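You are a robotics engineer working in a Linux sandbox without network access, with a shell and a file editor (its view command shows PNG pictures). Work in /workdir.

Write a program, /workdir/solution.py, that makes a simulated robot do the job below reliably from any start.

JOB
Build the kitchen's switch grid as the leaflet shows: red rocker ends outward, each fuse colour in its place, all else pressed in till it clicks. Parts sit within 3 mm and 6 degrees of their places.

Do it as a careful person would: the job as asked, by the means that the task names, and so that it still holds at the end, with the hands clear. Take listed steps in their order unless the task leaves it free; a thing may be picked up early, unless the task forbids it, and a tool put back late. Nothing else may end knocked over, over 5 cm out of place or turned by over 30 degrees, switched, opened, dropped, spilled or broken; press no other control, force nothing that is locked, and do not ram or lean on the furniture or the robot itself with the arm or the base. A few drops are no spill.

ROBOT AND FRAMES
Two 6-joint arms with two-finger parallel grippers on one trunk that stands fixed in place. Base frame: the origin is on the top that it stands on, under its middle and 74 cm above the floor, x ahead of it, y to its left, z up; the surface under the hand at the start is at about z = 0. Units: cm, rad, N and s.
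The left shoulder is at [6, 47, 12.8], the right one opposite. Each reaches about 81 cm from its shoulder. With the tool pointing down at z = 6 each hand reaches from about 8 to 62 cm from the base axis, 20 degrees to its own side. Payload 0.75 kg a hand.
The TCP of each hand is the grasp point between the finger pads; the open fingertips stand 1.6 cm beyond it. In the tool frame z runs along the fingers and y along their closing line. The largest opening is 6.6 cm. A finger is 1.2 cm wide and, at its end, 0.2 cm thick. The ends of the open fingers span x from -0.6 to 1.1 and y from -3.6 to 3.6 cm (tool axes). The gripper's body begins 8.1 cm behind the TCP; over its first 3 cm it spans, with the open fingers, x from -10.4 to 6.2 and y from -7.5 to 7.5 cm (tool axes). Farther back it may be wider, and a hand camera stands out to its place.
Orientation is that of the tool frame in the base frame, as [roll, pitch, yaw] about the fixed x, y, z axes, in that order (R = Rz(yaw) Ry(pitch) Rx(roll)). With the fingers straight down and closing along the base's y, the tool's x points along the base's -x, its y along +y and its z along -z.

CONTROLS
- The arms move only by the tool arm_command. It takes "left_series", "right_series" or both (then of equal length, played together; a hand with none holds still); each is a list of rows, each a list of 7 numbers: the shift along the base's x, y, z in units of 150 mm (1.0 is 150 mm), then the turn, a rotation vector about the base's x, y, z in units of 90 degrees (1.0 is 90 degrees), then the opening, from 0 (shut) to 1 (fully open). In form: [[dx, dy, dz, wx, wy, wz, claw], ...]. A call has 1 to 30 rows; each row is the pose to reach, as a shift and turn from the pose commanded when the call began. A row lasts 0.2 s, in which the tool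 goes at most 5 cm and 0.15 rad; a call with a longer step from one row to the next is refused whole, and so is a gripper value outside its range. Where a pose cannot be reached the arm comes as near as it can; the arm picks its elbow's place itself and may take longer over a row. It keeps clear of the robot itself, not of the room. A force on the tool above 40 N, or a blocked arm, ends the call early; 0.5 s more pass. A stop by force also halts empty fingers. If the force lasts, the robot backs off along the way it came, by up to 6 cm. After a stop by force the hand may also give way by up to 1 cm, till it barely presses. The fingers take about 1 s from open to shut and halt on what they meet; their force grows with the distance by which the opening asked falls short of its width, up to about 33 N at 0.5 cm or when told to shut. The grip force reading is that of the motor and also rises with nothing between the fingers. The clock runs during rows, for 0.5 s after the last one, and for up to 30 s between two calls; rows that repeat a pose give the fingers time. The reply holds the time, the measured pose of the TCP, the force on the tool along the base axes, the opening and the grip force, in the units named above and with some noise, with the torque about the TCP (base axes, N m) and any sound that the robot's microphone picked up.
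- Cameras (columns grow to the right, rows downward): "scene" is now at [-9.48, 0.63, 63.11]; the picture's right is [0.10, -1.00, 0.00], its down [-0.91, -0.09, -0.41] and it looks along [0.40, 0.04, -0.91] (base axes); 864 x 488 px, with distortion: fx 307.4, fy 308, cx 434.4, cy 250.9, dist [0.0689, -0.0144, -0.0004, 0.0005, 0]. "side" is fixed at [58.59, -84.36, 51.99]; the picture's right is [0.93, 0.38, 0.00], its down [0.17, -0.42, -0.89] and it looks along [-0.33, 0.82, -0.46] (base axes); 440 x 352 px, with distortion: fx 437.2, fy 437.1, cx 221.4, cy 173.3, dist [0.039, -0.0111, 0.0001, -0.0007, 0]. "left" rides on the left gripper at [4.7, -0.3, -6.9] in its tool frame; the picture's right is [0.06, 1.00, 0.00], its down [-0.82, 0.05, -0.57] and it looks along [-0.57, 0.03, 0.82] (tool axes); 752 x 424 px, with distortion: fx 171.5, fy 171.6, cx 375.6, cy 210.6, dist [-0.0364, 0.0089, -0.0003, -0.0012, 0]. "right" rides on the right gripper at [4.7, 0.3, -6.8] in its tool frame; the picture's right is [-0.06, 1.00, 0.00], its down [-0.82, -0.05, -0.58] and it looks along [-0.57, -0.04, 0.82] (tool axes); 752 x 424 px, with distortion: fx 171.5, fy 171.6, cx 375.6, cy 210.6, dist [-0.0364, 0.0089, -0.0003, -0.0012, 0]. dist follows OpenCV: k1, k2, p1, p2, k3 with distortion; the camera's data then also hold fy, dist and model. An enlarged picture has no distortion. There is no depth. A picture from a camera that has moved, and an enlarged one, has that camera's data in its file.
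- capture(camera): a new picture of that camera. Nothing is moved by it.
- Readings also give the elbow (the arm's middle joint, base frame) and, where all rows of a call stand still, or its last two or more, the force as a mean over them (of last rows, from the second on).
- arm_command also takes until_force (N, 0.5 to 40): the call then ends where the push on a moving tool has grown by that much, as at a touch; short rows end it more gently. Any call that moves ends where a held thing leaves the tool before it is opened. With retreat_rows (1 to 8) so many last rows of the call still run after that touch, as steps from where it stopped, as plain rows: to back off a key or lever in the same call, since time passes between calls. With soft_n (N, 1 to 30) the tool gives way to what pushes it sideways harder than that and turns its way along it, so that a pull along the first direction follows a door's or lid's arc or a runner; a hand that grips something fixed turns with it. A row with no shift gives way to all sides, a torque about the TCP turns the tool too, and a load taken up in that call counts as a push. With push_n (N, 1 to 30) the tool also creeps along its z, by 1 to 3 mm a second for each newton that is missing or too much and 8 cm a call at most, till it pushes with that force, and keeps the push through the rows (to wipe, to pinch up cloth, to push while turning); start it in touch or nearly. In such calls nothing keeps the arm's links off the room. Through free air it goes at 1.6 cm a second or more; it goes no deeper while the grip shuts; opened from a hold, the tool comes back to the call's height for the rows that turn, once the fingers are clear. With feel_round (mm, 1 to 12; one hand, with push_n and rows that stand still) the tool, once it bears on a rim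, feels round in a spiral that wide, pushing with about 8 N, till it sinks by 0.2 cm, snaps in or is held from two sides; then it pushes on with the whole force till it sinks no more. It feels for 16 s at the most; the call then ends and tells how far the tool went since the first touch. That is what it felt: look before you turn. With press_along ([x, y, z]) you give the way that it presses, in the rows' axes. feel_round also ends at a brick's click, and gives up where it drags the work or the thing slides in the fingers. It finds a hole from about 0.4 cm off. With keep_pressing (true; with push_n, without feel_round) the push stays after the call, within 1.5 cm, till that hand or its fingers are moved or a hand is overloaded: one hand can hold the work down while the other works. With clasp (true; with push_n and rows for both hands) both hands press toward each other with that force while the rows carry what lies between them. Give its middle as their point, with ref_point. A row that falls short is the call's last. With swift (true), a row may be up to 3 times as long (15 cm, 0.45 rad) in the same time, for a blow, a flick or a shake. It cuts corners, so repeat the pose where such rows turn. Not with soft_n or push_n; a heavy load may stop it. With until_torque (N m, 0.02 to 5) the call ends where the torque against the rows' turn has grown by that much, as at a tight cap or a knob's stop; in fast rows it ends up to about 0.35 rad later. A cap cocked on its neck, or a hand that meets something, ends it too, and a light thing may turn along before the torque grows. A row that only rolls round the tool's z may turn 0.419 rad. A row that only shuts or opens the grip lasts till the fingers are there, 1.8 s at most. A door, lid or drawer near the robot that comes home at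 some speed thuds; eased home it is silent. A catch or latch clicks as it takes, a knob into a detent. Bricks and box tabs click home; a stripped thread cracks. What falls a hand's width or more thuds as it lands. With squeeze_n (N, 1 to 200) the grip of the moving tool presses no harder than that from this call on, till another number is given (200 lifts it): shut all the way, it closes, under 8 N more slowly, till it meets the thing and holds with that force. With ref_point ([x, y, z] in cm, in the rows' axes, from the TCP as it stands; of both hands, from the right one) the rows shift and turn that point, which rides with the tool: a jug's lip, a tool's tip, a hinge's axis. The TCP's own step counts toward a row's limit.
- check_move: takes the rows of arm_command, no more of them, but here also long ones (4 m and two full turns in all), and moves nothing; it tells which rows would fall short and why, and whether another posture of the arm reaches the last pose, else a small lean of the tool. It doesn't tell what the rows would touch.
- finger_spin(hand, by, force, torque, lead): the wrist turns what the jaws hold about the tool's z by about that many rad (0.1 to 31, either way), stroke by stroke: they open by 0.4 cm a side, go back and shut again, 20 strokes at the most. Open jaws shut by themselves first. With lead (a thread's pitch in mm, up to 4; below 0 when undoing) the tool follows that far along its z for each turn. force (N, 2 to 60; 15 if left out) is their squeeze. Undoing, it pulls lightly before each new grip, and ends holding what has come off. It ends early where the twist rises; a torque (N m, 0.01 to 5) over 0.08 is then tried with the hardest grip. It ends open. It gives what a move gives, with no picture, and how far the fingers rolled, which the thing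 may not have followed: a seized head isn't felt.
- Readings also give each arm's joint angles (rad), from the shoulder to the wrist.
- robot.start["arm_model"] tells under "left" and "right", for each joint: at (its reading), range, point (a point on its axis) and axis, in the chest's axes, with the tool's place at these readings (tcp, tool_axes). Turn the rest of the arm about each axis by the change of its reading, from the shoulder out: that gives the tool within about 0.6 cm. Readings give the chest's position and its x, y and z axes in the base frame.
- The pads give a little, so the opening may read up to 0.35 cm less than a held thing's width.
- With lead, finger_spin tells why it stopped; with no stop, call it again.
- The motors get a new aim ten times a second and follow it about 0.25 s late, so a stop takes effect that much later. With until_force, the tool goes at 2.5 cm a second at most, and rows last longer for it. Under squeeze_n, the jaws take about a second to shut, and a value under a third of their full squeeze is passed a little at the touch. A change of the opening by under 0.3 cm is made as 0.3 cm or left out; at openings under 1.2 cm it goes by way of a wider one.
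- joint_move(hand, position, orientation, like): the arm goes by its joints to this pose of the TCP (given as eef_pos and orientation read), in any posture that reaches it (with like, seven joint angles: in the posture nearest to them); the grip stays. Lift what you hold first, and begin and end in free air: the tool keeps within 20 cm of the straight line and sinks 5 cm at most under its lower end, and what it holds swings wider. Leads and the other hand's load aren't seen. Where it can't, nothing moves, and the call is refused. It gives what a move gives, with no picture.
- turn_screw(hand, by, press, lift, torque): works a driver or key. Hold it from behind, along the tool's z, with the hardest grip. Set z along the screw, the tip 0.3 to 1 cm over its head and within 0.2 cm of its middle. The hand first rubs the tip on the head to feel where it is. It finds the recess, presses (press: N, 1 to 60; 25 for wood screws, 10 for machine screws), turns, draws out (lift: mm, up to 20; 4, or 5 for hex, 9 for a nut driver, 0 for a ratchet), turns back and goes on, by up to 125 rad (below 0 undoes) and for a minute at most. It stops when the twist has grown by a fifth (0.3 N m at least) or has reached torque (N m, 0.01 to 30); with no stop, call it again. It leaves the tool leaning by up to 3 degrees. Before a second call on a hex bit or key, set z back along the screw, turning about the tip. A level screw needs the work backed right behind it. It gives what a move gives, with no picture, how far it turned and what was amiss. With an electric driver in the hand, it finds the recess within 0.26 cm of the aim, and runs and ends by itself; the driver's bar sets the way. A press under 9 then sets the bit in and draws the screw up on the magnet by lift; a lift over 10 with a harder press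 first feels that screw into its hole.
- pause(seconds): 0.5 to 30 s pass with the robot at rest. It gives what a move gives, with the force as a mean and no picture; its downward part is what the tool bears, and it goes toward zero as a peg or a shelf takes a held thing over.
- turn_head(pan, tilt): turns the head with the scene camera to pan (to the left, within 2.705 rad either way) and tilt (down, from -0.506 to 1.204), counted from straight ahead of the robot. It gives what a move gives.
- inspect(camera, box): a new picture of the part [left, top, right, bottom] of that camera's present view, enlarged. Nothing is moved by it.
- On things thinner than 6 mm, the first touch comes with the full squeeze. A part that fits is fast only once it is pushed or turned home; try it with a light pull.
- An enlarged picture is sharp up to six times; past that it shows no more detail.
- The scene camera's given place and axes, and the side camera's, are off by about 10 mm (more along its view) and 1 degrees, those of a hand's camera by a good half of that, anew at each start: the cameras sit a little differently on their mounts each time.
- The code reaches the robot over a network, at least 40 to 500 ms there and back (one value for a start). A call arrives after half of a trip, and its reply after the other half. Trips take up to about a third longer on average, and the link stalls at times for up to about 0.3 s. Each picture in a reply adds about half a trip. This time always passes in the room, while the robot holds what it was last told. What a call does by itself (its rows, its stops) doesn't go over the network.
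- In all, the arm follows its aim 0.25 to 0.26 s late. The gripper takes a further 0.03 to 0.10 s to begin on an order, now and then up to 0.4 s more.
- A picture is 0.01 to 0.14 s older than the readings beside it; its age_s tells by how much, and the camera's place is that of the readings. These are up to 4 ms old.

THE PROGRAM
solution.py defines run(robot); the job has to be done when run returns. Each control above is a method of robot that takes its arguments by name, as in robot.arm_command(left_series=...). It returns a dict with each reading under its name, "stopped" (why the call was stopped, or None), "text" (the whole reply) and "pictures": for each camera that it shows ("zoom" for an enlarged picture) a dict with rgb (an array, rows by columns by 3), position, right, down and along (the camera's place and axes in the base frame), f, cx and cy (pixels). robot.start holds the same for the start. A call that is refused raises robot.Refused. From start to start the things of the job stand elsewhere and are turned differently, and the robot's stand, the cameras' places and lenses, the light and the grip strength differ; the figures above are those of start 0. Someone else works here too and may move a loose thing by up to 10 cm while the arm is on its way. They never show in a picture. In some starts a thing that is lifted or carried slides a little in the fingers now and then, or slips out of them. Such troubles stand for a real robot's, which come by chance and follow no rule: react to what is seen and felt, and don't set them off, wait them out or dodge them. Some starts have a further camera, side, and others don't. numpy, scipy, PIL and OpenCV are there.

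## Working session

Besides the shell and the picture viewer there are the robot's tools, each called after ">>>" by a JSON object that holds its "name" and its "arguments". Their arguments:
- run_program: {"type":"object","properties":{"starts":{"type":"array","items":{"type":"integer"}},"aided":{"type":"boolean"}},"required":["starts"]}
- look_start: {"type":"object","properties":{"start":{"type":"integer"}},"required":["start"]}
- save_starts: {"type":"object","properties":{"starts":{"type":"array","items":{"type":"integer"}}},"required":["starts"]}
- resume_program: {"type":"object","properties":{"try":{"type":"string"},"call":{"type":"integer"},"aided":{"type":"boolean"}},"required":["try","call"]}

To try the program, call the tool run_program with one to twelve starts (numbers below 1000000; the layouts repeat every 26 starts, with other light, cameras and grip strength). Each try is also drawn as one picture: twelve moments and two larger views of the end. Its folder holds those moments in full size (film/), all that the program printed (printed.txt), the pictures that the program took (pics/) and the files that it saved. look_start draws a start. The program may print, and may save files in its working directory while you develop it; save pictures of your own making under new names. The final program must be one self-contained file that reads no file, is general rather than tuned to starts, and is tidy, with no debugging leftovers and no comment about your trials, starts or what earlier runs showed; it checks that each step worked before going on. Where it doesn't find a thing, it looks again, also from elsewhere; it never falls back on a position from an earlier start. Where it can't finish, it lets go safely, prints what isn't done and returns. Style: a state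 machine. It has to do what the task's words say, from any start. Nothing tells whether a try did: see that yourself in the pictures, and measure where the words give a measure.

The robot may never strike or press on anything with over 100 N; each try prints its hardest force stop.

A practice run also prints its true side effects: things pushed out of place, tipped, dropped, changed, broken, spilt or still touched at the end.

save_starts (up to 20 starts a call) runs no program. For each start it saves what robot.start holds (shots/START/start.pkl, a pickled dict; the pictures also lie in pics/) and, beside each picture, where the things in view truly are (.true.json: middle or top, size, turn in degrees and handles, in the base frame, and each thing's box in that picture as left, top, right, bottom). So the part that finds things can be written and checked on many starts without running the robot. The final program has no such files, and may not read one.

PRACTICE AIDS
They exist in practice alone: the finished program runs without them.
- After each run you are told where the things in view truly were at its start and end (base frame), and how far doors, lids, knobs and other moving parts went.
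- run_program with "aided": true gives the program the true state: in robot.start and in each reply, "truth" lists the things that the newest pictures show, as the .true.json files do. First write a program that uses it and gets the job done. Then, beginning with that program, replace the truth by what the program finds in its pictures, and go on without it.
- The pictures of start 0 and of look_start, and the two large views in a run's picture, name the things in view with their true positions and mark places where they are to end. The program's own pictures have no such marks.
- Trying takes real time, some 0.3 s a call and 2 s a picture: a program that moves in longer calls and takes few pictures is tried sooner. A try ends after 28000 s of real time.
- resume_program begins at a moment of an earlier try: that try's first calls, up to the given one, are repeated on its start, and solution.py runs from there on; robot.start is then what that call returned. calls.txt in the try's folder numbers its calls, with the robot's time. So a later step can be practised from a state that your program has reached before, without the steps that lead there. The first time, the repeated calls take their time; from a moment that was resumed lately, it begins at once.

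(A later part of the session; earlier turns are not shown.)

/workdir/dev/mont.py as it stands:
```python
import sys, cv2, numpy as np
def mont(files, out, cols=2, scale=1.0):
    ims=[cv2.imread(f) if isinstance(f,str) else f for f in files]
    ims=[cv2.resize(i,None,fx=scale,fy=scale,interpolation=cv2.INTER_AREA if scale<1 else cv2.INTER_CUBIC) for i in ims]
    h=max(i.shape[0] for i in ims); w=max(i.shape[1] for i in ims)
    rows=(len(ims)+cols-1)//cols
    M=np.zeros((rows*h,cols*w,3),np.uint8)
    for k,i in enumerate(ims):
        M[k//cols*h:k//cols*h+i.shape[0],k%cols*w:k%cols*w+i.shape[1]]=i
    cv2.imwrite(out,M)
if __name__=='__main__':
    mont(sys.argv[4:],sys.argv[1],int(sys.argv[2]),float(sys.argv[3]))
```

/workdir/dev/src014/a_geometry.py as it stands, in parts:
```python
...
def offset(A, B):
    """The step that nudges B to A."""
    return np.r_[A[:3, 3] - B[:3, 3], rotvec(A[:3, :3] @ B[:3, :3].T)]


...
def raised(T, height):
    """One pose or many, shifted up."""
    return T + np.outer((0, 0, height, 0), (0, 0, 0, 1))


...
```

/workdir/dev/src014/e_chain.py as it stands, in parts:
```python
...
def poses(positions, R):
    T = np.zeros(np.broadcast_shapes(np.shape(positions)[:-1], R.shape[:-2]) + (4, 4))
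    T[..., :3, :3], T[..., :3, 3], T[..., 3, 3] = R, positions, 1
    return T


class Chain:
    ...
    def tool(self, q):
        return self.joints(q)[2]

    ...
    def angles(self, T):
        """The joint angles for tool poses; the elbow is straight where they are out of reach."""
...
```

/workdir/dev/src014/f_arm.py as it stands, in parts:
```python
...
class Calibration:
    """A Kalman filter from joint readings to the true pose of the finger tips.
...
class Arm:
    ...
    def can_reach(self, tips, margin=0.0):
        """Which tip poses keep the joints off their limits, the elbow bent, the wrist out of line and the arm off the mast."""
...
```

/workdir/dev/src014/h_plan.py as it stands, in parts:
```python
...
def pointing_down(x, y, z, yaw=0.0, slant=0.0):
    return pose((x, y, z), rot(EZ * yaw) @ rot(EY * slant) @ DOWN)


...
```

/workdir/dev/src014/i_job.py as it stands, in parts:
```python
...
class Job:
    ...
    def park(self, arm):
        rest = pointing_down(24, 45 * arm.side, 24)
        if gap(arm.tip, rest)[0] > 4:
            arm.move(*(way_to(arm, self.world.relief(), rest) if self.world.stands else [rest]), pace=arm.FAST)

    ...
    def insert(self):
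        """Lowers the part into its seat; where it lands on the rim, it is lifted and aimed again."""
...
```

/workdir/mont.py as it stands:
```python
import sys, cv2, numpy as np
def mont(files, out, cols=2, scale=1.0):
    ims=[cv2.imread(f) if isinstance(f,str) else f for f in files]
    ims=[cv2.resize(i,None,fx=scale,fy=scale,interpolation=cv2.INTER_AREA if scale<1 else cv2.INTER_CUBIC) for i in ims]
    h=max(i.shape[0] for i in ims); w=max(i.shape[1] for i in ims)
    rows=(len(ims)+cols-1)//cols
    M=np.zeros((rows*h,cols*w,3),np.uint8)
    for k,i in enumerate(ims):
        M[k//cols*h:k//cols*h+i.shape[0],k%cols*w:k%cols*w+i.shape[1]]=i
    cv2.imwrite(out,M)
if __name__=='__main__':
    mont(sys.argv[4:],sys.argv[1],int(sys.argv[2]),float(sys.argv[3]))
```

```bash
cd /workdir; cat src/i_job.py
```

```text
# ---------------------------------------------------------------- the job

class Job:
    """A state machine: each state is a method that does one step, checks it and returns the next state."""

    def __init__(self, robot):
        self.robot = robot
        self.arms = [Arm(robot, hand) for hand in ('left', 'right')]
        self.world = World(robot, self.arms)
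        self.plan = self.lost_at = None
        self.after_trouble, self.visits = self.begin, collections.Counter()

    def step(self, state):
        """Runs a state and returns the next one, or None where too many have passed without a part going home."""
        self.visits[state.__name__] += 1
        if sum(self.visits.values()) > 120 or self.visits[self.after_trouble.__name__] > 8:
            return None
        try:
            return state()
        except Exception as trouble:
            print(f'{state.__name__}: {trouble}')
            dev_trouble(trouble)  # dev
            return self.after_trouble

    # ------------------------------------------------------------ helpers

    @property
    def arm(self):
        return self.plan.arm

    def tip_for(self, height=0.0):
        """The pose of the tips that has the held part this high over its goal."""
        return raised(self.plan.goal, height) @ inv(self.arm.held.T)

    def place_of_foot(self):
        """How far the held part's foot is from where it is to end."""
        foot = (0, 0, self.arm.held.shape.low[2])
        return apply(self.arm.tip @ self.arm.held.T, foot) - apply(self.plan.goal, foot)

    def travel(self, arm, goal, opening=None):
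        for other in self.arms:
            if other is not arm:
                self.park(other)
        way = way_to(arm, self.world.relief(), goal)
        if opening is not None:
            arm.claw = min(opening / arm.FULL_OPENING, 1.0)
        arm.move(*way, pace=arm.FAST)

    def park(self, arm):
        rest = pointing_down(24, 45 * arm.side, 24)
        if gap(arm.tip, rest)[0] > 4:
            arm.move(*(way_to(arm, self.world.relief(), rest) if self.world.stands else [rest]), pace=arm.FAST)

    def look(self, arm, point, zoom=1.8):
        view = arm.look(apply(inv(arm.tip), point), zoom)
        self.world.orient(arm, view)
        return view

    def still_holds(self):
        """Tells whether the part is between the fingers, and notes where it fell if not."""
        arm, held = self.arm, self.arm.held
        if arm.width < 0.6:
            arm.held, self.lost_at = None, arm.tip[:3, 3] * (1, 1, 0)
            if held.kind in World.LARGE:
                T = arm.tip @ held.T
                self.world.add(Thing(held.kind, level(*T[:2, 3], 2.5, heading(T))))
        return arm.held is not None

    def check_hold(self, view):
        """Measures how the part sits in the fingers, and tells whether that is as planned."""
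        arm, held, grip = self.arm, self.arm.held, self.plan.grip
        if not self.still_holds():
            raise Trouble(f'the {held.kind} has slipped out')
        others = [arm.in_view()[0], *self.world.landmarks(), *self.world.loose]
        axes = np.kron(np.eye(2), arm.tip[:3, :3])
        give = axes @ np.diag(np.power((0.35, 0.1, 0.35, 0.05, 0.15, 0.05), -2.0)) @ axes.T
        best = Sighting(view, held.kind, arm.tip @ held.T, others, 0.4, give)
        if best.fit.support < 0.45 or gap(best.T, arm.tip @ held.T)[0] > 0.2 or grip.rough:
            slides = [*map(pose, (0.4 * EX, -0.4 * EX, 0.4 * EZ, -0.3 * EZ)), *(turn(EY, angle) for angle in (-0.4, -0.15, 0.15, 0.4))]
            best = max([best, *(Sighting(view, held.kind, arm.tip @ T @ held.T, others, 0.4, give) for T in slides)], key=lambda s: s.score)
        if len(kin_of(held.kind)) > 1 and not held.sure:
            best = identified(view, best, others, Thing(held.kind, best.T))
        fit = Fit(view, [best], best.T, others, (3, 2, 2), give)
        print('    hold sup %.2f n %d q%.2f' % (fit.support, fit.count, best.quality), (offset(inv(arm.tip) @ fit.T, held.T) * (10, 10, 10, 57, 57, 57)).round(1))  # dev
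        dev_picture(view, [(best.shape, fit.T), *self.world.landmarks()], others[:1], 'hold')  # dev
        seen = fit.support > 0.22
        if seen:
            arm.held = Thing(best.kind, inv(arm.tip) @ fit.T, held.sure or best.sure)
        distance, angle = gap(inv(arm.held.T), grip.T)
        if seen and arm.held.kind == held.kind and distance < 0.55 and angle < 0.2:
            return True
        self.plan.grip = Grip(inv(arm.held.T), grip.width, grip.opening - grip.width, 0, grip.seats and seen)
        return False

    def sight_seat(self, view):
        """Corrects the goal by the housing as this view shows it, and tells whether it does."""
        world, plan = self.world, self.plan
        others = [*self.arm.in_view(), *world.loose]
        fit = Fit(view, [world.housing, *world.seated()], world.housing.T, others, (8, 5, 3, 2), (0.3, 0.3, 0.05, 0.004, 0.004, 0.02))
        print('    housing sup %.2f n %d' % (fit.support, fit.count), (offset(fit.T, world.housing.T) * (10, 10, 10, 57, 57, 57)).round(1))  # dev
        seen = fit.support > 0.22 and fit.count > 60
        if seen:
            plan.goal = plan.seat.nearest(fit.T, plan.goal)
            world.housing.T = level(*fit.T[:2, 3], 0, heading(fit.T))
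        return seen

    def push(self, goal):
        """Pushes straight down at a pose of the tips, harder and harder, till something clicks."""
        arm, force, more = self.arm, 0.0, 7.0
        with contextlib.suppress(Trouble):
            while not arm.clicked and more > 1.5 and force < 36 and arm.tip[2, 3] > goal[2, 3] - 0.5:
                force += more
                arm.move(goal, force=-force * EZ, pace=arm.SLOW)
                more = min(7.0, (37 - np.linalg.norm(arm.force)) / 1.4)
                print('    push %d' % force, (offset(arm.tip, goal) * (10, 10, 10, 57, 57, 57)).round(1), arm.force, arm.width)  # dev

    def let_go(self, room=0.7):
        arm = self.arm
        arm.held = None
        arm.move(arm.tip, arm.tip, min(arm.width + room, 6.6), raised(backed(arm.tip, 1.0), 2.2), touching=True)

    def lower(self):
        """Brings the held part down to its goal on the table, and leaves it there."""
        plan, arm = self.plan, self.arm
        arm.move(self.tip_for(0.6))
        arm.move(self.tip_for(), force=-1.5 * EZ, pace=arm.SLOW)
        print('    down', (offset(arm.tip, self.tip_for()) * (10, 10, 10, 57, 57, 57)).round(1), arm.force)  # dev
        T = arm.tip @ arm.held.T
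        self.world.add(Thing(arm.held.kind, pose((*T[:2, 3], plan.goal[2, 3]), plan.goal[:3, :3]), arm.held.sure))
        self.let_go(plan.grip.opening - plan.grip.width + 0.3)

    def fill_seat(self):
        self.plan.seat.filled = True
        self.visits.clear()
        return self.choose

    # ------------------------------------------------------------ states: getting ready

    def begin(self):
        """Clears the view and maps the table; each new try is made with the head turned otherwise."""
        for arm in self.arms:
            self.park(arm)
        self.robot.turn_head(pan=0.08 * (self.visits['begin'] // 2) * (-1) ** self.visits['begin'], tilt=1.0)
        self.world.map_table()
        self.world.map_surroundings()
        self.world.survey()
        self.after_trouble = self.calibrate
        return self.calibrate

    def calibrate(self):
        """Measures, from a few poses over the table, where each hand's camera and fingers truly are."""
        for arm in self.arms[::-1]:
            views, shift = [], 2.0 * (self.visits['calibrate'] - 1)
            for x, y, yaw, slant in ((26, 27, -0.3, 0), (24, 20, -1.8, 0.35), (24, 22, 0.7, -0.45), (21, 14, -0.6, 0)):
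                self.travel(arm, pointing_down(x, (y + shift) * arm.side, 15, yaw * arm.side, slant), arm.FULL_OPENING)
                views.append(arm.look((0, 0, 4), 1.5))
            arm.find_fingers(views)
            oriented = 0
            for view in views:
                arm.calibration.travelled(1.5)
                oriented += self.world.orient(arm, view)
            if oriented < 2:
                raise Trouble(f'the {arm.hand} camera does not show the boards')
        self.after_trouble = self.recover
        return self.choose

    # ------------------------------------------------------------ states: fetching a part

    def choose(self):
        """Picks the part to go on with, and plans its way."""
        if not self.world.open_seats():
            return None
        parts = self.world.candidates()
        if not parts:
            return self.search
        for daring in (0.0, 0.5, 1.0):
            self.plan = None
            for part in parts:
                if not self.plan or self.plan.cost > EASY:
                    self.plan = cheapest([self.plan, Planner(self.world, self.arms, part, daring).best()])
            if self.plan:
                return self.approach
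        return self.look_closer

    def look_closer(self):
        """No part can be taken as it was seen from afar, so one is looked at from near."""
        parts = self.world.candidates()
        part = parts[self.visits['look_closer'] % len(parts)]
        arm, tip = easiest(self.arms, self.world.relief(), part.middle, 7, self.visits['look_closer'] + np.arange(3) / 2, 6.6)
        if arm:
            self.travel(arm, tip, 6.6)
            if not self.world.examine(self.look(arm, part.middle), part, arm.in_view()):
                self.world.misses.append(part.middle)
                raise Trouble(f'the {part.kind} is not where it was')
        return self.choose

    def approach(self):
        """Hovers over the part, takes a close look at it and adapts the plan to that."""
        plan, arm, part, world = self.plan, self.arm, self.plan.part, self.world
        dev_plan(plan)  # dev
        self.travel(arm, backed(part.T @ plan.grip.T, HOVER), plan.grip.opening)
        kind, before = part.kind, part.T
        if not world.examine(self.look(arm, part.middle), part, arm.in_view()):
            world.misses.append(part.middle)
            part.sure = False
            if world.missed(part) != 2:
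                raise Trouble(f'the {kind} is not where it was')
        distance, angle = gap(part.T, before)
        if part.kind == kind and distance < 0.35 and angle < 0.1:
            return self.grasp
        if all(seat.kind != part.kind for seat in world.open_seats()):
            return self.choose
        self.plan = Planner(world, self.arms, part).best(arm) or Planner(world, self.arms, part, 0.5).best(arm)
        if not self.plan:
            return self.choose
        goal = part.T @ self.plan.grip.T
        if not hovers_at(self.arm, goal):
            if self.visits['approach'] < 3 * (self.visits['grasp'] + 1):
                return self.approach
            self.travel(self.arm, backed(goal, HOVER), self.plan.grip.opening)
        dev_plan(self.plan)  # dev
        return self.grasp

    def grasp(self):
        """Takes the part, and checks by the opening that it is held as meant."""
        plan, arm, part, grip = self.plan, self.arm, self.plan.part, self.plan.grip
        goal, width = part.T @ grip.T, None
        self.world.fumbles.append(goal)
        arm.move(grip.opening, backed(goal, HOVER - 0.8))
        arm.move(goal)
        print('    landed', (offset(inv(goal) @ arm.tip, np.eye(4)) * (10, 10, 10, 57, 57, 57)).round(1), arm.force)  # dev
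        for _ in range(2):
            aside, across, deeper = apply(inv(goal), arm.tip[:3, 3])
            if deeper > -0.5 and max(abs(aside) / 0.25, abs(across) / 0.35, -deeper / 0.13, deeper / 0.3) > 1:
                arm.correct(goal)
                print('    again ', (offset(inv(goal) @ arm.tip, np.eye(4)) * (10, 10, 10, 57, 57, 57)).round(1), arm.force)  # dev
        if apply(inv(goal), arm.tip[:3, 3])[2] > -0.4:
            arm.move(0.0, hold=1)
            width = arm.width
            print('    width %.2f of %.2f' % (arm.width, grip.width), (offset(inv(goal) @ arm.tip, np.eye(4)) * (10, 10, 10, 57, 57, 57)).round(1))  # dev
        if width is None or not (0.7 if grip.rough else grip.width - 0.4) < width < grip.width + 0.3:
            part.sure = False
            arm.move(grip.opening, backed(arm.tip, HOVER), touching=True)
            return self.choose
        self.world.fumbles.pop()
        self.world.remove(part)
        arm.held = Thing(part.kind, inv(grip.T), part.sure)
        arm.held.T = shifted(arm.held.T, offset(inv(arm.tip) @ part.T, arm.held.T)[:3] * (1, 0, 1))
        self.visits['replan'] = self.visits['line_up'] = 0
        return self.line_up if plan.seat else self.set_down

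    def replan(self):
        """Finds a new way for the part that is in the hand; if there is none, it goes back where it was."""
        arm, grip, part = self.arm, self.plan.grip, Thing(self.arm.held.kind, self.plan.part.T)
        plans = (Planner(self.world, self.arms, part, daring).onward(arm, grip) for daring in (0.0, 0.5, 1.0))
        self.plan = next(filter(None, plans), Plan(0, arm, part, grip, part.T))
        dev_plan(self.plan)  # dev
        return self.line_up if self.plan.seat else self.set_down

    def set_down(self):
        """Puts the part on the table, to take it again in a better way."""
        self.travel(self.arm, self.tip_for(2.5))
        if not self.check_hold(self.look(self.arm, self.arm.tip[:3, 3], 1.6)) and self.visits['replan'] < 2:
            return self.replan
        self.lower()
        return self.choose

    # ------------------------------------------------------------ states: putting a part in

    def line_up(self):
        """Brings the part to just over its seat, by sight."""
        plan, arm, seat = self.plan, self.arm, self.plan.seat
        if self.visits['line_up'] > 4:
            plan.grip = Grip(inv(arm.held.T), plan.grip.width, plan.grip.opening - plan.grip.width, 0, False)
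            return self.replan
        large, low = seat.kind in World.LARGE, seat.depth + 0.35
        height = seat.depth + (RIM - FLOOR + 0.8 if seat.kind == 'grommet' else 1.7)
        hover = self.tip_for(height)
        if large:
            self.travel(arm, beside(arm, self.world.relief(), hover))
            if not self.sight_seat(self.look(arm, arm.tip[:3, 3], 1.0)):
                raise Trouble('the housing is not where it was')
            arm.move(self.tip_for(height))
        else:
            self.travel(arm, hover)
        for _ in range(5):
            view = self.look(arm, raised(plan.goal, seat.depth)[:3, 3], 1.3 if large or seat.kind == 'grommet' else 1.8)
            if not self.check_hold(view):
                return self.replan
            if not self.sight_seat(view) and not large:
                raise Trouble('the housing is not where it was')
            print('    over', (offset(arm.tip @ arm.held.T, raised(plan.goal, height)) * (10, 10, 10, 57, 57, 57)).round(1))  # dev
            in_line = np.hypot(*self.place_of_foot()[:2]) < 0.3 and gap(arm.tip, self.tip_for())[1] < (0.02 if large else 0.04)
            if in_line and height == low:
                break
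            height = low if in_line or not large else height
            arm.move(self.tip_for(height))
        return self.lay_plate if seat.kind == 'plate' else self.insert

    def insert(self):
        """Lowers the part into its seat; where it lands on the rim, it is lifted and aimed again."""
        arm, seat, bias = self.arm, self.plan.seat, np.zeros(3)
        arm.clicked = False
        for attempt in range(3):
            for force in (2.0, 7.0):
                arm.move(shifted(self.tip_for(seat.depth - 0.5), bias), force=-force * EZ, pace=arm.SLOW)
                miss = self.place_of_foot()
                print('    peck', attempt, force, (miss * 10 - (0, 0, 10 * seat.depth)).round(1), arm.force)  # dev
                if miss[2] < seat.depth - 0.3:
                    return self.push_home
                if np.hypot(*miss[:2]) > 0.27:
                    break
            if attempt == 2:
                arm.feel_round(5, 8)
                print('    felt', (self.place_of_foot() * 10 - (0, 0, 10 * seat.depth)).round(1), arm.force)  # dev
                if self.place_of_foot()[2] < seat.depth - 0.3:
                    return self.push_home
            bias -= 0.6 * miss * (1, 1, 0)
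            arm.move(shifted(self.tip_for(seat.depth + 0.35), bias))
        return self.line_up

    def push_home(self):
        """Pushes the part in with the fingers that hold it."""
        arm, seat = self.arm, self.plan.seat
        self.push(self.tip_for())
        height = self.place_of_foot()[2]
        if not -0.45 < height < seat.play and not (arm.clicked and height < 1.0):
            arm.move(raised(arm.tip, seat.depth + 0.6 - height), touching=True)
            return self.line_up
        self.let_go()
        return self.fill_seat() if arm.clicked else self.check_seat

    def lay_plate(self):
        """The fingers reach through the plate's windows, so it is only started on the bezels and then let fall."""
        arm, seat = self.arm, self.plan.seat
        arm.clicked = False
        arm.move(self.tip_for(seat.depth - 0.3), force=-2.0 * EZ, pace=arm.SLOW)
        print('    peck', (self.place_of_foot() * 10 - (0, 0, 10 * seat.depth)).round(1), arm.force)  # dev
        for _ in range(2):  # dev
            view = self.look(arm, arm.tip[:3, 3], 1.3); self.check_hold(view); self.sight_seat(view)  # dev
            print('    plate', (offset(arm.tip @ arm.held.T, raised(self.plan.goal, seat.depth)) * (10, 10, 10, 57, 57, 57)).round(1), arm.force)  # dev
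            if _ == 0: arm.feel_round(4, 9)  # dev
        self.let_go(0.5)
        return self.check_seat

    def check_seat(self):
        """Looks whether a part that has not clicked is in its seat."""
        plan, arm, seat = self.plan, self.arm, self.plan.seat
        view = arm.look(apply(inv(arm.tip), plan.goal[:3, 3]), 1.2 if seat.kind in World.LARGE else 1.8)
        others, spread = [*arm.in_view(), *self.world.landmarks()], (0.3, 0.3, 0.5, 0.05, 0.05, 0.05)
        part = max((Sighting(view, seat.kind, raised(plan.goal, height), others, 0.4, spread) for height in (0, 0.4, 0.8)), key=lambda s: s.score)
        step = offset(part.T, plan.goal)
        print('    seat sup %.2f q%.2f' % (part.fit.support, part.quality), (step * (10, 10, 10, 57, 57, 57)).round(1))  # dev
        dev_picture(view, [part], others, 'seat')  # dev
        if part.fit.support < 0.2 or np.hypot(*step[:2]) > 0.4 or step[2] > seat.play or lean(part.T) > 0.1:
            self.world.add(Thing(seat.kind, part.T))
            return self.choose
        return self.press if self.visits['press'] < 2 else self.fill_seat()

    def press(self):
        """Presses the part home with the shut fingers."""
        plan, arm, kind = self.plan, self.arm, self.plan.seat.kind
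        point = {'switch': (0, -1.45, BEZEL_TOP), 'holder': (0, 1.08, BEZEL_TOP)}.get(kind, (0, 0, SHAPES[kind].high[2]))
        _, goal = easiest([arm], self.world.relief(), apply(plan.goal, point), 0, heading(plan.goal) + np.array([0, np.pi]), 0.0)
        goal = pose(apply(plan.goal, point), (arm.tip if goal is None else goal)[:3, :3])
        goal = raised(goal, 0.5 * abs(goal[2, 0]))
        arm.move(0.0, raised(goal, 2.5))
        arm.settle(raised(goal, 1.1), 0.2)
        self.push(goal)
        arm.move(raised(arm.tip, 3.0), 4.0, touching=True)
        return self.fill_seat() if arm.clicked else self.check_seat

    # ------------------------------------------------------------ states: after trouble, and at the end

    def recover(self):
        """Takes the hands out of the way and looks at everything again."""
        for arm in self.arms:
            if arm.tip[2, 3] < 12:
                arm.move(*([] if arm.held else [min(arm.width + 0.8, 6.6)]), raised(arm.tip, 3.5), touching=True)
            if arm.held:
                arm.move(0.0, hold=1)
                self.still_holds()
            self.park(arm)
        for thing in list(self.world.large.values()):
            if 'board' not in thing.kind and not self.world.follow(thing):
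                print(f'the {thing.kind} is not to be seen')
        if any(arm.held for arm in self.arms):
            return self.replan
        self.world.survey()
        return self.choose

    def search(self):
        """Looks with the hands' cameras for parts that the scene camera does not show."""
        world, housing = self.world, self.world.housing.T[:3, 3]
        points = [housing, housing + (12, 0, 0), *((x, y, 0) for y in (18, -18, 36, -36, 0) for x in (40, 18))]
        for point in np.array(points if self.lost_at is None else [self.lost_at, *points], float):
            arm, tip = easiest(self.arms, world.relief(), point, 15, self.visits['search'] - 1 + np.array([0, 0.8, -0.8]), 6.6)
            if arm:
                self.travel(arm, tip, 6.6)
                world.adopt(world.loose, world.parts_in(self.look(arm, point, 1.7), point[:2], (13, 13), arm.in_view(), True))
                if world.candidates():
                    return self.choose
        raise Trouble(f'no {world.open_seats()[0].kind} is to be found')

    def finish(self):
        """Puts back what is still in a hand, takes the hands away and tells what is not done."""
        for arm in self.arms:
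                if arm.held:
                    self.plan.goal = self.plan.part.T
                    self.travel(arm, self.tip_for(2.5))
                    self.lower()
                self.park(arm)
        missing = [seat.kind for seat in self.world.seats(False)]
        print('not in place: ' + ', '.join(missing) if missing else 'the switch grid is built')


def run(robot):
    cv2.setNumThreads(1)
    job = Job(robot)
    state = job.begin
    while state:
        state = job.step(state)
    job.finish()
```

```bash
cd /workdir; cat dev/lib.py dev/full.py dev/build.py dev/head.txt; cat dev/bl.py dev/mock.sh
```

```text
"""loads src/*.py into one namespace for experiments"""
import gzip,glob,sys,os,json,pickle,time
sys.path.insert(0,'/workdir/dev')
for _f in sorted(glob.glob(os.environ.get('SRC','/workdir/src')+'/*.py')):
    exec(compile(open(_f).read(),_f,'exec'),globals())
from mont import mont
def campose(p): return pose(p['position'],Rotation.from_matrix(np.array([p['right'],p['down'],p['along']]).T).as_matrix())
def toolpose(s,h): return pose(s[h+'_eef_pos'],Rotation.from_euler('xyz',s[h+'_orientation']).as_matrix())
def views(run,tags=None):
    d=pickle.load(open(f'/workdir/runs/{run}/log.pkl','rb')); out=[]
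    cast={c:colour_cast(p['rgb']) for c,p in d['start']['pictures'].items()}
    for i,l in enumerate(d['log']):
        if l['name']=='inspect' and (tags is None or l['tag'] in tags):
            p=l['reply']['pictures']['zoom']; c=l['args']['camera']; v=View(p,campose(p),cast[c]); v.cam=c; v.tag=l['tag']; v.state=l['state']; v.n=i; v.read=v.T.copy(); out.append(v)
    return d['start'],out
def truth(n):
    out={}
    for f in glob.glob(f'/workdir/shots/{n}/pics/*.true.json'):
        for t in json.load(open(f))['things']: out[(t['name'],*t['centre'])]=t
    return list(out.values())
def draw(v,placed,others=(),scale=1,crop=None,im=None,col=(255,0,255)):
    if im is None: im=cv2.resize(v.rgb[:,:,::-1],None,fx=scale,fy=scale,interpolation=cv2.INTER_CUBIC)
    if not placed: return im
    uv=(v.pixels(Outline(v,placed,others,5000).points)+0.5)*scale-0.5
    for u in uv: cv2.circle(im,tuple((u*16).astype(int).tolist()),10,col,-1,cv2.LINE_AA,4)
    if crop and len(uv): im=cv2.getRectSubPix(im,crop,tuple(((uv.min(0)+uv.max(0))/2).tolist()))
    return im
def bundle(build,par,vs,free,reaches=(5,3,3,2),prior=0.3):
    """vs: list of [view,T,extra]; build(par,extra)->Shape.  Views sharing the same list object for T share the pose."""
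    par=dict(par); p0=dict(par); nf=len(free)
    keys=[]; [keys.append(id(x[1])) for x in vs if id(x[1]) not in keys]
    for reach in reaches:
        M=[]
        for v,Tb,ex in vs:
            T=Tb[0]; S=build(par,ex); o=Outline(v,[(S,T)],(),3000); found,across,worth=o.search(v,np.eye(4),reach); P=apply(inv(T),o.points)
            raw=lambda Sh: np.array([[s.corners[a],s.corners[b]] for s in Sh.solids for a,b,_,_ in s.edges])
            E=raw(S); L=E[:,1]-E[:,0]; t=(((P[:,None]-E[None,:,0])*L).sum(2)/(L*L).sum(1).clip(1e-9)).clip(0,1)
            e=np.linalg.norm(E[None,:,0]+t[...,None]*L-P[:,None],axis=2).argmin(1); t=t[np.arange(len(P)),e][:,None]; D=[]
            for k in free:
                q=dict(par); q[k]+=1e-3; dE=(raw(build(q,ex))-E)/1e-3; D.append(dE[e,0]*(1-t)+dE[e,1]*t)
            planes=across@v.T[:3,:2].T-((found-v.centre)/v.f*across).sum(1)[:,None]*v.T[:3,2]
            M.append((P,np.array(D).reshape(nf,len(P),3),planes,worth))
        x=np.zeros(nf)
        for it in range(4):
            H=np.eye(nf+6*len(keys))*1e-3; b=np.zeros(len(H)); R=[]; done=set()
            for (v,Tb,ex),(P,D,planes,worth) in zip(vs,M):
                T=Tb[0]; j=keys.index(id(Tb)); W=apply(T,P+np.tensordot(x,D,1)); eye=v.T[:3,3]
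                G=planes*(v.f/((W-eye)@v.T[:3,2]))[:,None]; r=-(G*(W-eye)).sum(1)
                J=np.c_[((D@T[:3,:3].T)*G).sum(2).T,G,np.cross(W-T[:3,3],G)]
                w=worth/(1+(r/max(0.6,reach/(1.2+it)))**2)**2
                ix=np.r_[:nf,nf+6*j:nf+6*j+6]; H[np.ix_(ix,ix)]+=J.T@(J*w[:,None]); b[ix]+=J.T@(w*r); R.append(float((worth*np.exp(-r*r/2)).mean()))
                if len(Tb)>1 and j not in done:
                    done.add(j); s=slice(nf+6*j,nf+6*j+6); I=np.diag(1/np.square(Tb[2])); H[s,s]+=I; b[s]+=I@offset(Tb[1],T)
            H[:nf,:nf]+=np.eye(nf)/prior**2; b[:nf]+=(np.array([p0[k]-par[k] for k in free])-x)/prior**2
            d=np.linalg.solve(H,b); x+=d[:nf]; done=set()
            for v,Tb,ex in vs:
                j=keys.index(id(Tb))
                if j not in done: Tb[0]=nudged(Tb[0],d[nf+6*j:nf+6*j+6]); done.add(j)
        for k,dx in zip(free,x): par[k]+=dx
    sd=np.sqrt(np.diag(np.linalg.inv(H)))[:nf]
    print(' '.join(f'{k}={par[k]:.3f}({s:.3f})' for k,s in zip(free,sd)),'| sup',np.round(R,2)[:24])
    return par
np.set_printoptions(precision=3,suppress=True,linewidth=200)
class Logged:
    """wraps the robot and keeps calls and replies (without the pixels)"""
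    def __init__(s,robot): s._r=robot; s.start=robot.start; s.Refused=robot.Refused; s.log=[]; s.t=robot.start.get('time_s',0)
    def __getattr__(s,name):
        def call(**k):
            r=getattr(s._r,name)(**k); q=dict(r); s.t=r.get('time_s',s.t)
            if r.get('pictures'): q['pictures']={c:{**p,'rgb':cv2.imencode('.png',p['rgb'],[cv2.IMWRITE_PNG_COMPRESSION,1])[1]} for c,p in r['pictures'].items()}
            s.log.append(dict(name=name,args=k,reply=q)); return r
        return call
    def save(s): pickle.dump(dict(start=s.start,log=s.log),open('log.pkl','wb'))
class End(BaseException): pass
class Replay:
    class Refused(Exception): pass
    def __init__(s,run):
        d=pickle.load(open(f'/workdir/runs/{run}/log.pkl','rb')); s.start=d['start']; s.log=d['log']; s.i=0; s.t=0
    def __getattr__(s,name):
        def call(**k):
            if s.i>=len(s.log): raise End('log ends')
            l=s.log[s.i]
            if l['name']!=name: raise End(f'call {s.i}: {name} but log has {l["name"]}')
            s.i+=1; r=dict(l['reply']); s.t=r.get('time_s',s.t)
            if r.get('pictures'): r['pictures']={c:{**p,'rgb':cv2.imdecode(p['rgb'],1)} for c,p in r['pictures'].items()}
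            return r
        return call
DEV=dict(n=0,robot=None,pics=True)
def dev_picture(view,placed,others,tag):
    if DEV['pics']:
        DEV['n']+=1; cv2.imwrite('d%03d_%s.jpg'%(getattr(DEV['robot'],'count',DEV['n']),tag),draw(view,placed,others))
def dev_plan(p):
    tip=p.part.T@p.grip.T; end=p.goal@p.grip.T; a=lambda T:np.degrees(np.arccos(min(1,-T[2,2])))*np.sign(-T[2,0]+1e-9)
    print('  PLAN',p.arm.hand,p.part.kind,p.part.middle.round(1),'tilt %d'%np.degrees(lean(p.part.T)),'w%.1f slant %d -> %d'%(p.grip.width,a(tip),a(end)),'seat' if p.seat else 'spot',p.goal[:3,3].round(1),'cost %.1f'%p.cost)
Logged.count=property(lambda s:len(s.log)+s.__dict__.get('base',0))
def checkpoint(job,state,robot):
    hs=[job,job.world,*job.arms]
    for h in hs: h.robot=None
    with gzip.open('ck%03d.pkl'%robot.count,'wb',1) as f: pickle.dump((job,state.__name__),f)
    for h in hs: h.robot=robot
def restore(path,robot):
    job,name=pickle.load((gzip.open if open(path,'rb').read(2)==b'\x1f\x8b' else open)(path,'rb'))
    for h in [job,job.world,*job.arms]: h.robot=robot
    if job.plan and hasattr(job.plan.grip,'T'):
        same=[g for g in grips_for(job.plan.part.kind) if np.allclose(g.T,job.plan.grip.T)]
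        if same: job.plan.grip=same[0]
    return job,getattr(job,name)
NAME={'switch module':'switch','fuse holder':'holder','cable grommet':'grommet','fuse carrier':'fuse'}
class Pics:
    def __init__(s,pics): s.pics=list(pics)
    def inspect(s,**k): return {'pictures':{'zoom':s.pics.pop(0)}}
def cached(n):
    d=pickle.load(open(f'/workdir/dev/cache/{n:02d}.pkl','rb')); w=d['job'].world; w.barred=w.barred.astype(np.float32); w.backdrop=w.backdrop.astype(np.float32)
    w.misses,w.fumbles,w.loose=[],[],[]; w.stands=[(STAND,raised(w.large[k].T,-w.LARGE[k][0])) for k in ('frame','plate')]
    for t in w.large.values(): t.sure=False
    w.robot=Pics(d['pics']); tr=d['truth']; sh=w.housing.middle-[t['centre'] for t in tr if 'housing' in t['name']][0]; sh[2]=0
    order=iter(['brown','red','brown','black']); out=[]
    for t in tr:
        if t['name'] in NAME:
            k=NAME[t['name']]; out.append(dict(t,kind=k if k!='fuse' else next(order)+' fuse',c=t['centre']+sh))
    return d['job'],[View(p,w.camera,w.cast) for p in d['pics']],out

def dev_trouble(e):
    import traceback
    print('TROUBLE',type(e).__name__)
    if not isinstance(e,Trouble): traceback.print_exc(file=sys.stdout); DEV['bugs']=DEV.get('bugs',0)+1
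def dev_run(robot,job=None,state=None,until=lambda job,state:False,tmax=1500,every=('choose','line_up','lay_plate','recover')):
    cv2.setNumThreads(1); t0=robot.t
    try:
        if job is None: job=Job(robot); state=job.begin
        while state and robot.t-t0<tmax and DEV.get('bugs',0)<4 and not until(job,state):
            print(f'[{robot.count} {robot.t:.0f}s cpu{time.process_time():.0f}] {state.__name__}')
            if state.__name__ in every: checkpoint(job,state,robot)
            state=job.step(state)
        if not state: job.finish()
    finally: robot.save(); print(' \n'*900)
    return job
import sys; sys.path.insert(0,'/workdir/dev')
from lib import *
def run(robot):
    robot=DEV['robot']=Logged(robot); dev_run(robot)
# concatenates src/*.py without the dev lines
import glob,sys
text=''.join(open(f).read() for f in sorted(glob.glob('/workdir/src/*.py')))
text='\n'.join(l for l in text.split('\n') if not l.endswith('# dev'))
head=open('/workdir/dev/head.txt').read()
open(sys.argv[1] if len(sys.argv)>1 else '/workdir/solution.py','w').write(head+text)
"""Builds the switch grid: grommets, frame, switches, fuse holders, fuse carriers and cover plate, in this order.

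Everything is found by fitting its shape to pictures. A planner picks arm and grip, and stands a part up on the
table first where it cannot be put in as it lies. The state machine is the class Job, at the end of the file."""

# bench loader
import sys; sys.path.insert(0,'/workdir/dev')
from lib import *
cv2.setNumThreads(1); DEV['pics']=False
def bench(tags,runs=None):
    out=[]
    for f in sorted(glob.glob('/workdir/dev/bench/*.pkl')):
        if runs and not any(r in f for r in runs): continue
        out+=[o for o in pickle.load(open(f,'rb')) if o['tag'] in tags]
    return out
def view_of(o): return View({**o['pic'],'rgb':cv2.imdecode(o['pic']['rgb'],1)},o['T'].copy(),o['cast'])
def true_near(o,kind,point):
    """truth entry of this kin nearest to a world point, and the shift world - true"""
    tr=o['truth'] or []
    h=[t for t in tr if 'housing' in t['name']]
    key={'switch':'switch module','holder':'fuse holder','grommet':'grommet','frame':'frame','plate':'plate'}.get(kind,'carrier')
    c=[t for t in tr if key in t['name']]
    if not h or not c: return None,None
    sh=o['large']['housing'].middle-h[0]['centre']; sh[2]=0
    return min(c,key=lambda t:np.linalg.norm(t['centre']+sh-point)),sh
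export OMP_NUM_THREADS=1; cd /workdir/dev
python mock.py $1 $(seq 0 12) > /tmp/a.log 2>&1 & python mock.py $1 $(seq 13 25) > /tmp/b.log 2>&1; wait; cat /tmp/a.log /tmp/b.log
```

```bash
cd /workdir; cat dev/mock.py; cat dev/sum.py dev/tr.py dev/dump.py dev/h1.py dev/e1.py
```

```text
# logic test of the state machine: ideal arms, no vision
from lib import *
import lib,random,io,contextlib
DEV['pics']=False; cv2.setNumThreads(1); V='-v' in sys.argv; CHAOS=0.12*('-c' in sys.argv)
class Fake:
    class Refused(Exception): pass
    def __init__(s,job): s.job=job; s.t=0; s.count=0; s.cmd={a.hand:a.chain.tool(a.aim) for a in job.arms}; s.w={a.hand:6.6 for a in job.arms}; s.notes=[]
    def save(s): pass
    def arm_command(s,swift=False,**k):
        hand='left' if 'left_series' in k else 'right'; rows=np.array(k[hand+'_series']); job=s.job; arm=[a for a in job.arms if a.hand==hand][0]
        assert 1<=len(rows)<=30 and np.isfinite(rows).all() and 0<=rows[:,6].min() and rows[:,6].max()<=1
        Ts=[s.cmd[hand]]+[nudged(s.cmd[hand],np.r_[r[:3]*15,r[3:6]*np.pi/2]) for r in rows]
        for a,b in zip(Ts,Ts[1:]): d,an=gap(a,b); assert d<=5*(1+2*swift) and an<=0.15*(1+2*swift),(d,an)
        s.cmd[hand]=Ts[-1]; s.t+=0.2*len(rows)+0.9; s.count+=1
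        Q=arm.chain.angles(np.array(Ts)); over=np.maximum(arm.chain.limits[:,0]-Q,Q-arm.chain.limits[:,1]).max(0); q=Q[-1]
        short=max(gap(arm.chain.tool(a),T)[0] for a,T in zip(Q,Ts)); jump=np.abs(np.diff(Q,axis=0)).max()
        if over.max()>0.0 or short>0.3 or jump>0.75 or Q[:,4].min()<0.15: s.notes.append(f'{s.count} {s.state} over {over.max():.2f} j{over.argmax()+1} short {short:.1f} jump {jump:.2f} q5 {Q[:,4].min():.2f} '+str(Ts[0][:3,3].round(0))+str(Ts[-1][:3,3].round(0)))
        if swift:
            rel=job.world.relief(); tips=np.array([arm.calibration.tip(a-arm.sag(a)) for a in arm.chain.angles(np.array([nudged(a,offset(b,a)*f) for a,b in zip(Ts,Ts[1:]) for f in (0.33,0.67,1)]))])
            pts=np.vstack([BODY,finger_points(round(rows[-1,6]*6.68 or s.w[hand],1))]+([apply(arm.held.T,arm.held.shape.corners)] if arm.held else [])); h=headroom(rel,tips,pts,0)
            far=np.linalg.norm(tips[:,:2,3]-tips[0,:2,3],axis=1)>0.6
            if h[far].min(initial=9)<0.3: s.notes.append(f'{s.count} {s.state} HIT {h[far].min():.1f} at '+str(tips[far][h[far].argmin(),:3,3].round(1))+str(tips[0,:3,3].round(0))+str(tips[-1,:3,3].round(0)))
        q=q-arm.sag(q); q-=np.clip(q-arm.q,-arm.FRICTION,arm.FRICTION); T=arm.chain.tool(q); heard=None; F=np.zeros(3); stopped=None
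        st=s.state
        if st in('insert','push_home','press','lay_plate'):
            tip=arm.calibration.tip(q); floor=job.tip_for(0.7*(st=='lay_plate'))[2,3] if arm.held else job.plan.goal[2,3]+(BEZEL_TOP if job.plan.seat.kind in('switch','holder') else SHAPES[job.plan.seat.kind].high[2])
            if st=='insert' and random.random()<4*CHAOS: floor+=job.plan.seat.depth
            if tip[2,3]<floor: F[2]=8*(floor-tip[2,3]); T=raised(T,floor-tip[2,3]); heard='snap' if F[2]>18 and random.random()>4*CHAOS else None
        if rows[-1,6]>0: s.w[hand]=rows[-1,6]*6.68
        elif st=='grasp': s.w[hand]=job.plan.grip.width-0.1 if random.random()>CHAOS else 0.0
        elif not arm.held: s.w[hand]=0.0
        if swift and random.random()<CHAOS/4: stopped='force'
        return {hand+'_eef_pos':T[:3,3],hand+'_orientation':Rotation.from_matrix(T[:3,:3]).as_euler('xyz'),hand+'_grip_width':s.w[hand],hand+'_ft_force':F,'stopped':stopped,'text':'','heard':heard}
Arm.look=lambda s,*a,**k:None; World.orient=lambda *a:True; World.follow=lambda *a:True; World.survey=lambda s:None; World.parts_in=lambda *a:[]
def examine(w,view,part,hand):
    if random.random()<2*CHAOS: part.T=shifted(part.T,(0.4,0,0))
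    return random.random()>CHAOS
World.examine=examine; Job.sight_seat=lambda *a:random.random()>CHAOS/2
def hold(j,view):
    if random.random()<CHAOS/2: g=j.plan.grip; j.plan.grip=Grip(g.T,g.width,g.opening-g.width,0,g.seats and random.random()<.5); return False
    return True
Job.check_hold=hold
def check_seat(j): return j.press if j.visits['press']<2 else j.fill_seat()
Job.check_seat=check_seat
for n in [int(a) for a in sys.argv[1:] if a[0]!='-']:
    random.seed(n); old,vs,tr=cached(n); w=old.world; w.loose,_=pickle.load(open(f'cache/loose{n:02d}.pkl','rb')); w.steps=leaflet()
    job=Job.__new__(Job); job.arms,job.world,job.plan,job.lost_at,job.visits=old.arms,w,None,None,collections.Counter(); job.after_trouble=job.recover
    r=job.robot=Fake(job); t0=time.process_time(); C=collections.Counter(); out=io.StringIO()
    for a in job.arms: a.robot=r; a.clicked=False
    state=job.search if CHAOS else job.choose
    with contextlib.redirect_stdout(sys.stdout if V else out):
        while state:
            r.state=state.__name__; C[r.state]+=1; print(f'[{r.count} {r.t:.0f}]',r.state); state=job.step(state)
        job.finish()
    t=out.getvalue()
    print('%d t %.0f calls %d cpu %.0f picks %d %s'%(n,r.t,r.count,time.process_time()-t0,C['grasp'],t.strip().split('\n')[-1]),*r.notes,sep='\n   ' if r.notes else ' ')
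    if 'Traceback' in t: i=t.index('Traceback'); print(t[i-300:i+1500])
# one line per state sequence + troubles
import sys,re
for run in sys.argv[1:]:
    L=open(f'/workdir/runs/{run}/printed.txt').read().split('\n'); print('==',run); line=''
    for i,l in enumerate(L):
        m=re.match(r'\[(\d+) (\d+)s cpu\d+\] (\w+)',l)
        if m:
            s=m[3]
            if s=='choose': print(line); line=f'{m[1]} {m[2]}s'
            else: line+=' '+dict(approach='A',grasp='G',line_up='L',insert='I',push_home='P',set_down='D',recover='REC').get(s,s)
        elif l.startswith('  PLAN'): w=l.split(); line+='('+w[1][0]+' '+w[2]+' t'+re.search(r'tilt (\d+)',l)[1]+' '+re.search(r'(w\S+) slant (\S+) -> (\S+)',l).expand(r'\1 \2>\3')+')'
        elif l.startswith('    peck') and ' 2.0 ' in l: line+='.'
        elif l.startswith('    felt'): line+='f'
        elif 'heard: snap' in l: line+='*'
        elif l.startswith('TROUBLE'): line+=' <'+L[i-1][:60]+'>'
        elif l.startswith('    width'):
            w=l.split()
            if not -0.4<float(w[1])-float(w[3])<0.3: line+='w'+w[1]
    print(line)
# per call: tool pose, force, width and the truth of the things that moved;  tr.py run first last
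import sys,pickle,re,numpy as np
from scipy.spatial.transform import Rotation
run,a,b=sys.argv[1],int(sys.argv[2]),int(sys.argv[3])
d=pickle.load(open(f'/workdir/runs/{run}/log.pkl','rb')); log=d['log']
P=open(f'/workdir/runs/{run}/printed.txt').read().split('\n')
marks={}
for l in P:
    m=re.match(r'\[(\d+) (\d+)s cpu\d+\] (\w+)',l)
    if m: marks.setdefault(int(m[1]),[]).append(m[3])
base=min(marks) if marks else 0
seen=[]
key=lambda t:(t['name'],tuple(t['centre']),t['tilt'],t['yaw'])
known=set()
for i,l in enumerate(log):
    i+=base; r=l['reply']; tr=r.get('truth') or []
    new=[t for t in tr if key(t) not in known]; known|={key(t) for t in tr}
    if not a<=i<=b: continue
    s='%d %s '%(i,'/'.join(marks.get(i,[])))
    if l['name']=='arm_command':
        h='left' if 'left_series' in l['args'] else 'right'
        R=Rotation.from_euler('xyz',r[h+'_orientation']).as_matrix()
        s+='%s n%d %s slant %d F%s w%.2f g%.0f %s %s'%(h[0],len(l['args'][h+'_series']),np.round(r[h+'_eef_pos'],2).tolist(),np.degrees(np.arccos(-R[2,2])),np.round(r[h+'_ft_force']).astype(int).tolist(),r[h+'_grip_width'],r[h+'_gripper_force'],r.get('heard') or '',(r['stopped'] or '')[:70])
    else: s+=l['name']
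    for t in new: s+='  | %s %s y%d t%d'%(t['name'].split()[-1],t['centre'],t['yaw'],t['tilt'])
    print(s)
# replays a run (SRC = its code) and keeps the inputs of the vision steps
import sys; sys.path.insert(0,'/workdir/dev')
import lib,copy,io,contextlib
from lib import *
run=sys.argv[1]; DEV['pics']=False
rp=Replay(run); out=[]
job=Job(rp); state=job.begin
last={}
ol=Arm.look
def look(arm,*a,**k):
    v=ol(arm,*a,**k); last['view']=v; last['call']=rp.i-1; return v
Arm.look=look
def snap(tag,arm,**k):
    w=job.world; v=last['view']; l=rp.log[last['call']]['reply']
    out.append(dict(tag=tag,run=run,call=last['call'],pic={**l['pictures']['zoom']},cast=arm.cast,T=v.T.copy(),tip=arm.tip,width=arm.width,truth=l.get('truth'),
        held=copy.copy(arm.held) and Thing(arm.held.kind,arm.held.T.copy(),arm.held.sure),large={k:Thing(t.kind,t.T.copy()) for k,t in w.large.items()},seated=w.seated(),
        loose=[Thing(t.kind,t.T.copy(),t.sure) for t in w.loose],goal=job.plan.goal.copy(),seat=copy.copy(job.plan.seat),grip=copy.copy(job.plan.grip),pick=last.get('pick'),held0=last.get('held0'),**k))
def wrap(cls,name,pre):
    f=getattr(cls,name)
    def g(s,*a,**k):
        pre(s,*a,**k); return f(s,*a,**k)
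    g.__name__=name; setattr(cls,name,g)
wrap(Job,'check_hold',lambda s,view:snap('hold',s.arm))
wrap(Job,'sight_seat',lambda s,view:snap('sight',s.arm))
wrap(World,'examine',lambda s,view,part,hand:job.plan and snap('examine',job.arm,part=Thing(part.kind,part.T.copy(),part.sure)))
f0=Job.check_seat
def check_seat(s):
    w=s.world; loose=list(w.loose); large=dict(w.large); r=f0(s); a,b=w.loose,w.large; w.loose,w.large=loose,large; snap('seat',s.arm); w.loose,w.large=a,b; return r
Job.check_seat=check_seat
g0=Job.grasp
def grasp(s):
    r=g0(s)
    if s.arm.held: last['pick']=rp.i; last['held0']=s.arm.held.T.copy()
    return r
Job.grasp=grasp
cv2.setNumThreads(1)
try:
    with contextlib.redirect_stdout(io.StringIO()):
        while state: state=job.step(state)
except End as e: print(run,e)
pickle.dump(out,open(f'dev/bench/{run}.pkl','wb')); print(run,rp.i,len(rp.log),collections.Counter(o['tag'] for o in out))
from bl import *
B=[o for o in bench(['hold'],sys.argv[1:]) if o['seat'] is not None and o['truth']]
res=[]
seenpick=collections.Counter()
for o in B:
    key=(o['run'],o['pick'])
    seenpick[key]+=1
    if seenpick[key]>3: continue
    v=view_of(o); kind=o['held'].kind; tip=o['tip']; H=o['large']['housing']
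    hand=[(fingers_shape(round(o['width'],2)),tip),(o['held'].shape,tip@o['held0'])]
    hf=Fit(v,[H,*o['seated']],H.T,[*hand,*o['loose']],(8,5,3,2),(0.3,0.3,0.05,0.004,0.004,0.02))
    T0=tip@o['held0']; sh=SHAPES[kind]
    t,shift=true_near(o,kind,apply(T0,sh.middle))
    if t is None: continue
    h=[x for x in o['truth'] if 'housing' in x['name']][0]
    yaw=np.radians(h['yaw']); yaw+=np.round((heading(hf.T)-yaw)/(np.pi/2))*np.pi/2
    rel=rot(-EZ*yaw)@(np.array(t['centre'])-(*h['centre'][:2],0))
    Tt=apply(hf.T,rel)
    def err(T): return tip[:3,:3].T@(apply(T,sh.middle)-Tt)*10
    others=[hand[0],*o['large'].values(),*o['seated'],*o['loose']]
    axes=np.kron(np.eye(2),tip[:3,:3]); row=dict(kind=kind,run=o['run'],call=o['call'],pick=o['pick'],n=seenpick[key],hs=hf.support,hn=hf.count,tilt=t['tilt'],slant=np.degrees(np.arccos(-tip[2,2])),z=Tt[2])
    row['kin']=np.r_[err(T0),np.degrees(lean(T0)),0]
    for name,sp,reach in (('a',(0.15,0.05,0.15,0.02,0.03,0.02),(6,4,3,2)),('b',(0.1,0.03,0.1,0.01,0.02,0.01),(4,3,2,2)),('c',(0.2,0.07,0.2,0.02,0.04,0.02),(9,6,3,2))):
        give=axes@np.diag(np.power(sp,-2.0))@axes.T
        f=Fit(v,[(sh,T0)],T0,others,reach,give)
        row[name]=np.r_[err(f.T),np.degrees(lean(f.T)),f.support]
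    res.append(row)
    print('%s %4d %-10s s%2d z%.1f hs%.2f n%3d tilt%3d'%(o['run'][-2:],o['call'],kind,row['slant'],Tt[2],hf.support,hf.count,t['tilt']),*['|%5.1f%5.1f%5.1f t%4.1f %.2f'%tuple(row[k]) for k in ('kin','a','b','c')])
pickle.dump(res,open('/tmp/h1_%s.pkl'%sys.argv[1],'wb'))
# examine results against truth
from bl import *
import io,contextlib
B=[o for o in bench(['examine'],sys.argv[1:])]
class W(World):
    def __init__(s,o): s.large=o['large']; s._s=o['seated']; s.loose=[t for t in o['loose'] if np.linalg.norm(t.middle-o['part'].middle)>0.01]
    def seated(s): return s._s
for o in B:
    if o['part'].kind in World.LARGE: continue
    v=view_of(o); w=W(o); part=Thing(o['part'].kind,o['part'].T.copy(),o['part'].sure); tip=o['tip']
    t,sh=true_near(o,part.kind,part.middle)
    with contextlib.redirect_stdout(io.StringIO()) as f: ok=w.examine(v,part,[(fingers_shape(round(o['width'],2)),tip)])
    line=[l for l in f.getvalue().split('\n') if 'examine' in l][0]
    e=lambda p:'%5.1f%5.1f%5.1f'%tuple(10*(p.middle-t['centre']-sh)) if t else 'none'
    cam=v.T[:3,3]-part.middle
    print(o['run'][-2:],'%4d'%o['call'],'OK ' if ok else 'BAD','slant %3d'%(np.degrees(np.arccos(-tip[2,2]))*np.sign(-tip[2,0])),'cam el %2d'%np.degrees(np.arcsin(cam[2]/np.linalg.norm(cam))),'tilt',t and t['tilt'],'was',e(o['part']),'now',e(part),line[11:line.index('[')])
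```

```bash
cd /workdir; cat > dev/x_reach.py <<'EOF'
import sys; sys.path.insert(0,'/workdir/dev')
from lib import *
def run(robot):
    cv2.setNumThreads(1)
    job=Job(robot); rng=np.random.default_rng(int(abs(robot.start['left_eef_pos'][0])*1000)); out=[]
    for a in job.arms: job.park(a)
    t0=time.time()
    for k in range(140):
        arm=job.arms[k%2]; cmd=arm.chain.tool(arm.aim); sh=arm.chain.shoulder*(1,1,0)
        while True:
            mast=rng.random()<0.3
            if mast: az=rng.uniform(-0.3,1.3)*arm.side; c=np.zeros(3); rs=np.linspace(32,4,29)
            else: az=rng.uniform(-1.8,0.5)*arm.side; c=sh; rs=np.linspace(36,8,29)
            d=np.array([np.cos(az),np.sin(az),0]); z=rng.choice([rng.uniform(0.5,5),rng.uniform(5,22)],p=[0.7,0.3])
            R=pointing_down(0,0,0,rng.uniform(-np.pi,np.pi),rng.uniform(-1.1,1.1))[:3,:3]
            tips=poses(c+rs[:,None]*d+z*EZ,R)
            ok=arm.can_reach(tips)
            if ok[:6].all(): break
        tools=tips@inv(Calibration.TIP); first=raised(tools[0],6)
        st=[offset(T,cmd) for T in [first,*tools]]
        rows=[[*(s[:3]/15).tolist(),*(s[3:]/(np.pi/2)).tolist(),1.0] for s in st]
        try: r=robot.check_move(**{arm.hand+'_series':rows}); text=r['text']
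        except robot.Refused as e: text='REFUSED '+str(e)
        out.append(dict(hand=arm.hand,tips=tips,ok=ok,text=text,mast=mast,q=arm.chain.angles(tools),shoulder=arm.chain.shoulder))
        if k<6: print(arm.hand,mast,ok.astype(int),text,time.time()-t0)
    pickle.dump(out,open('reach.pkl','wb'))
EOF
cp dev/x_reach.py solution.py
```

```text
(no output)
```

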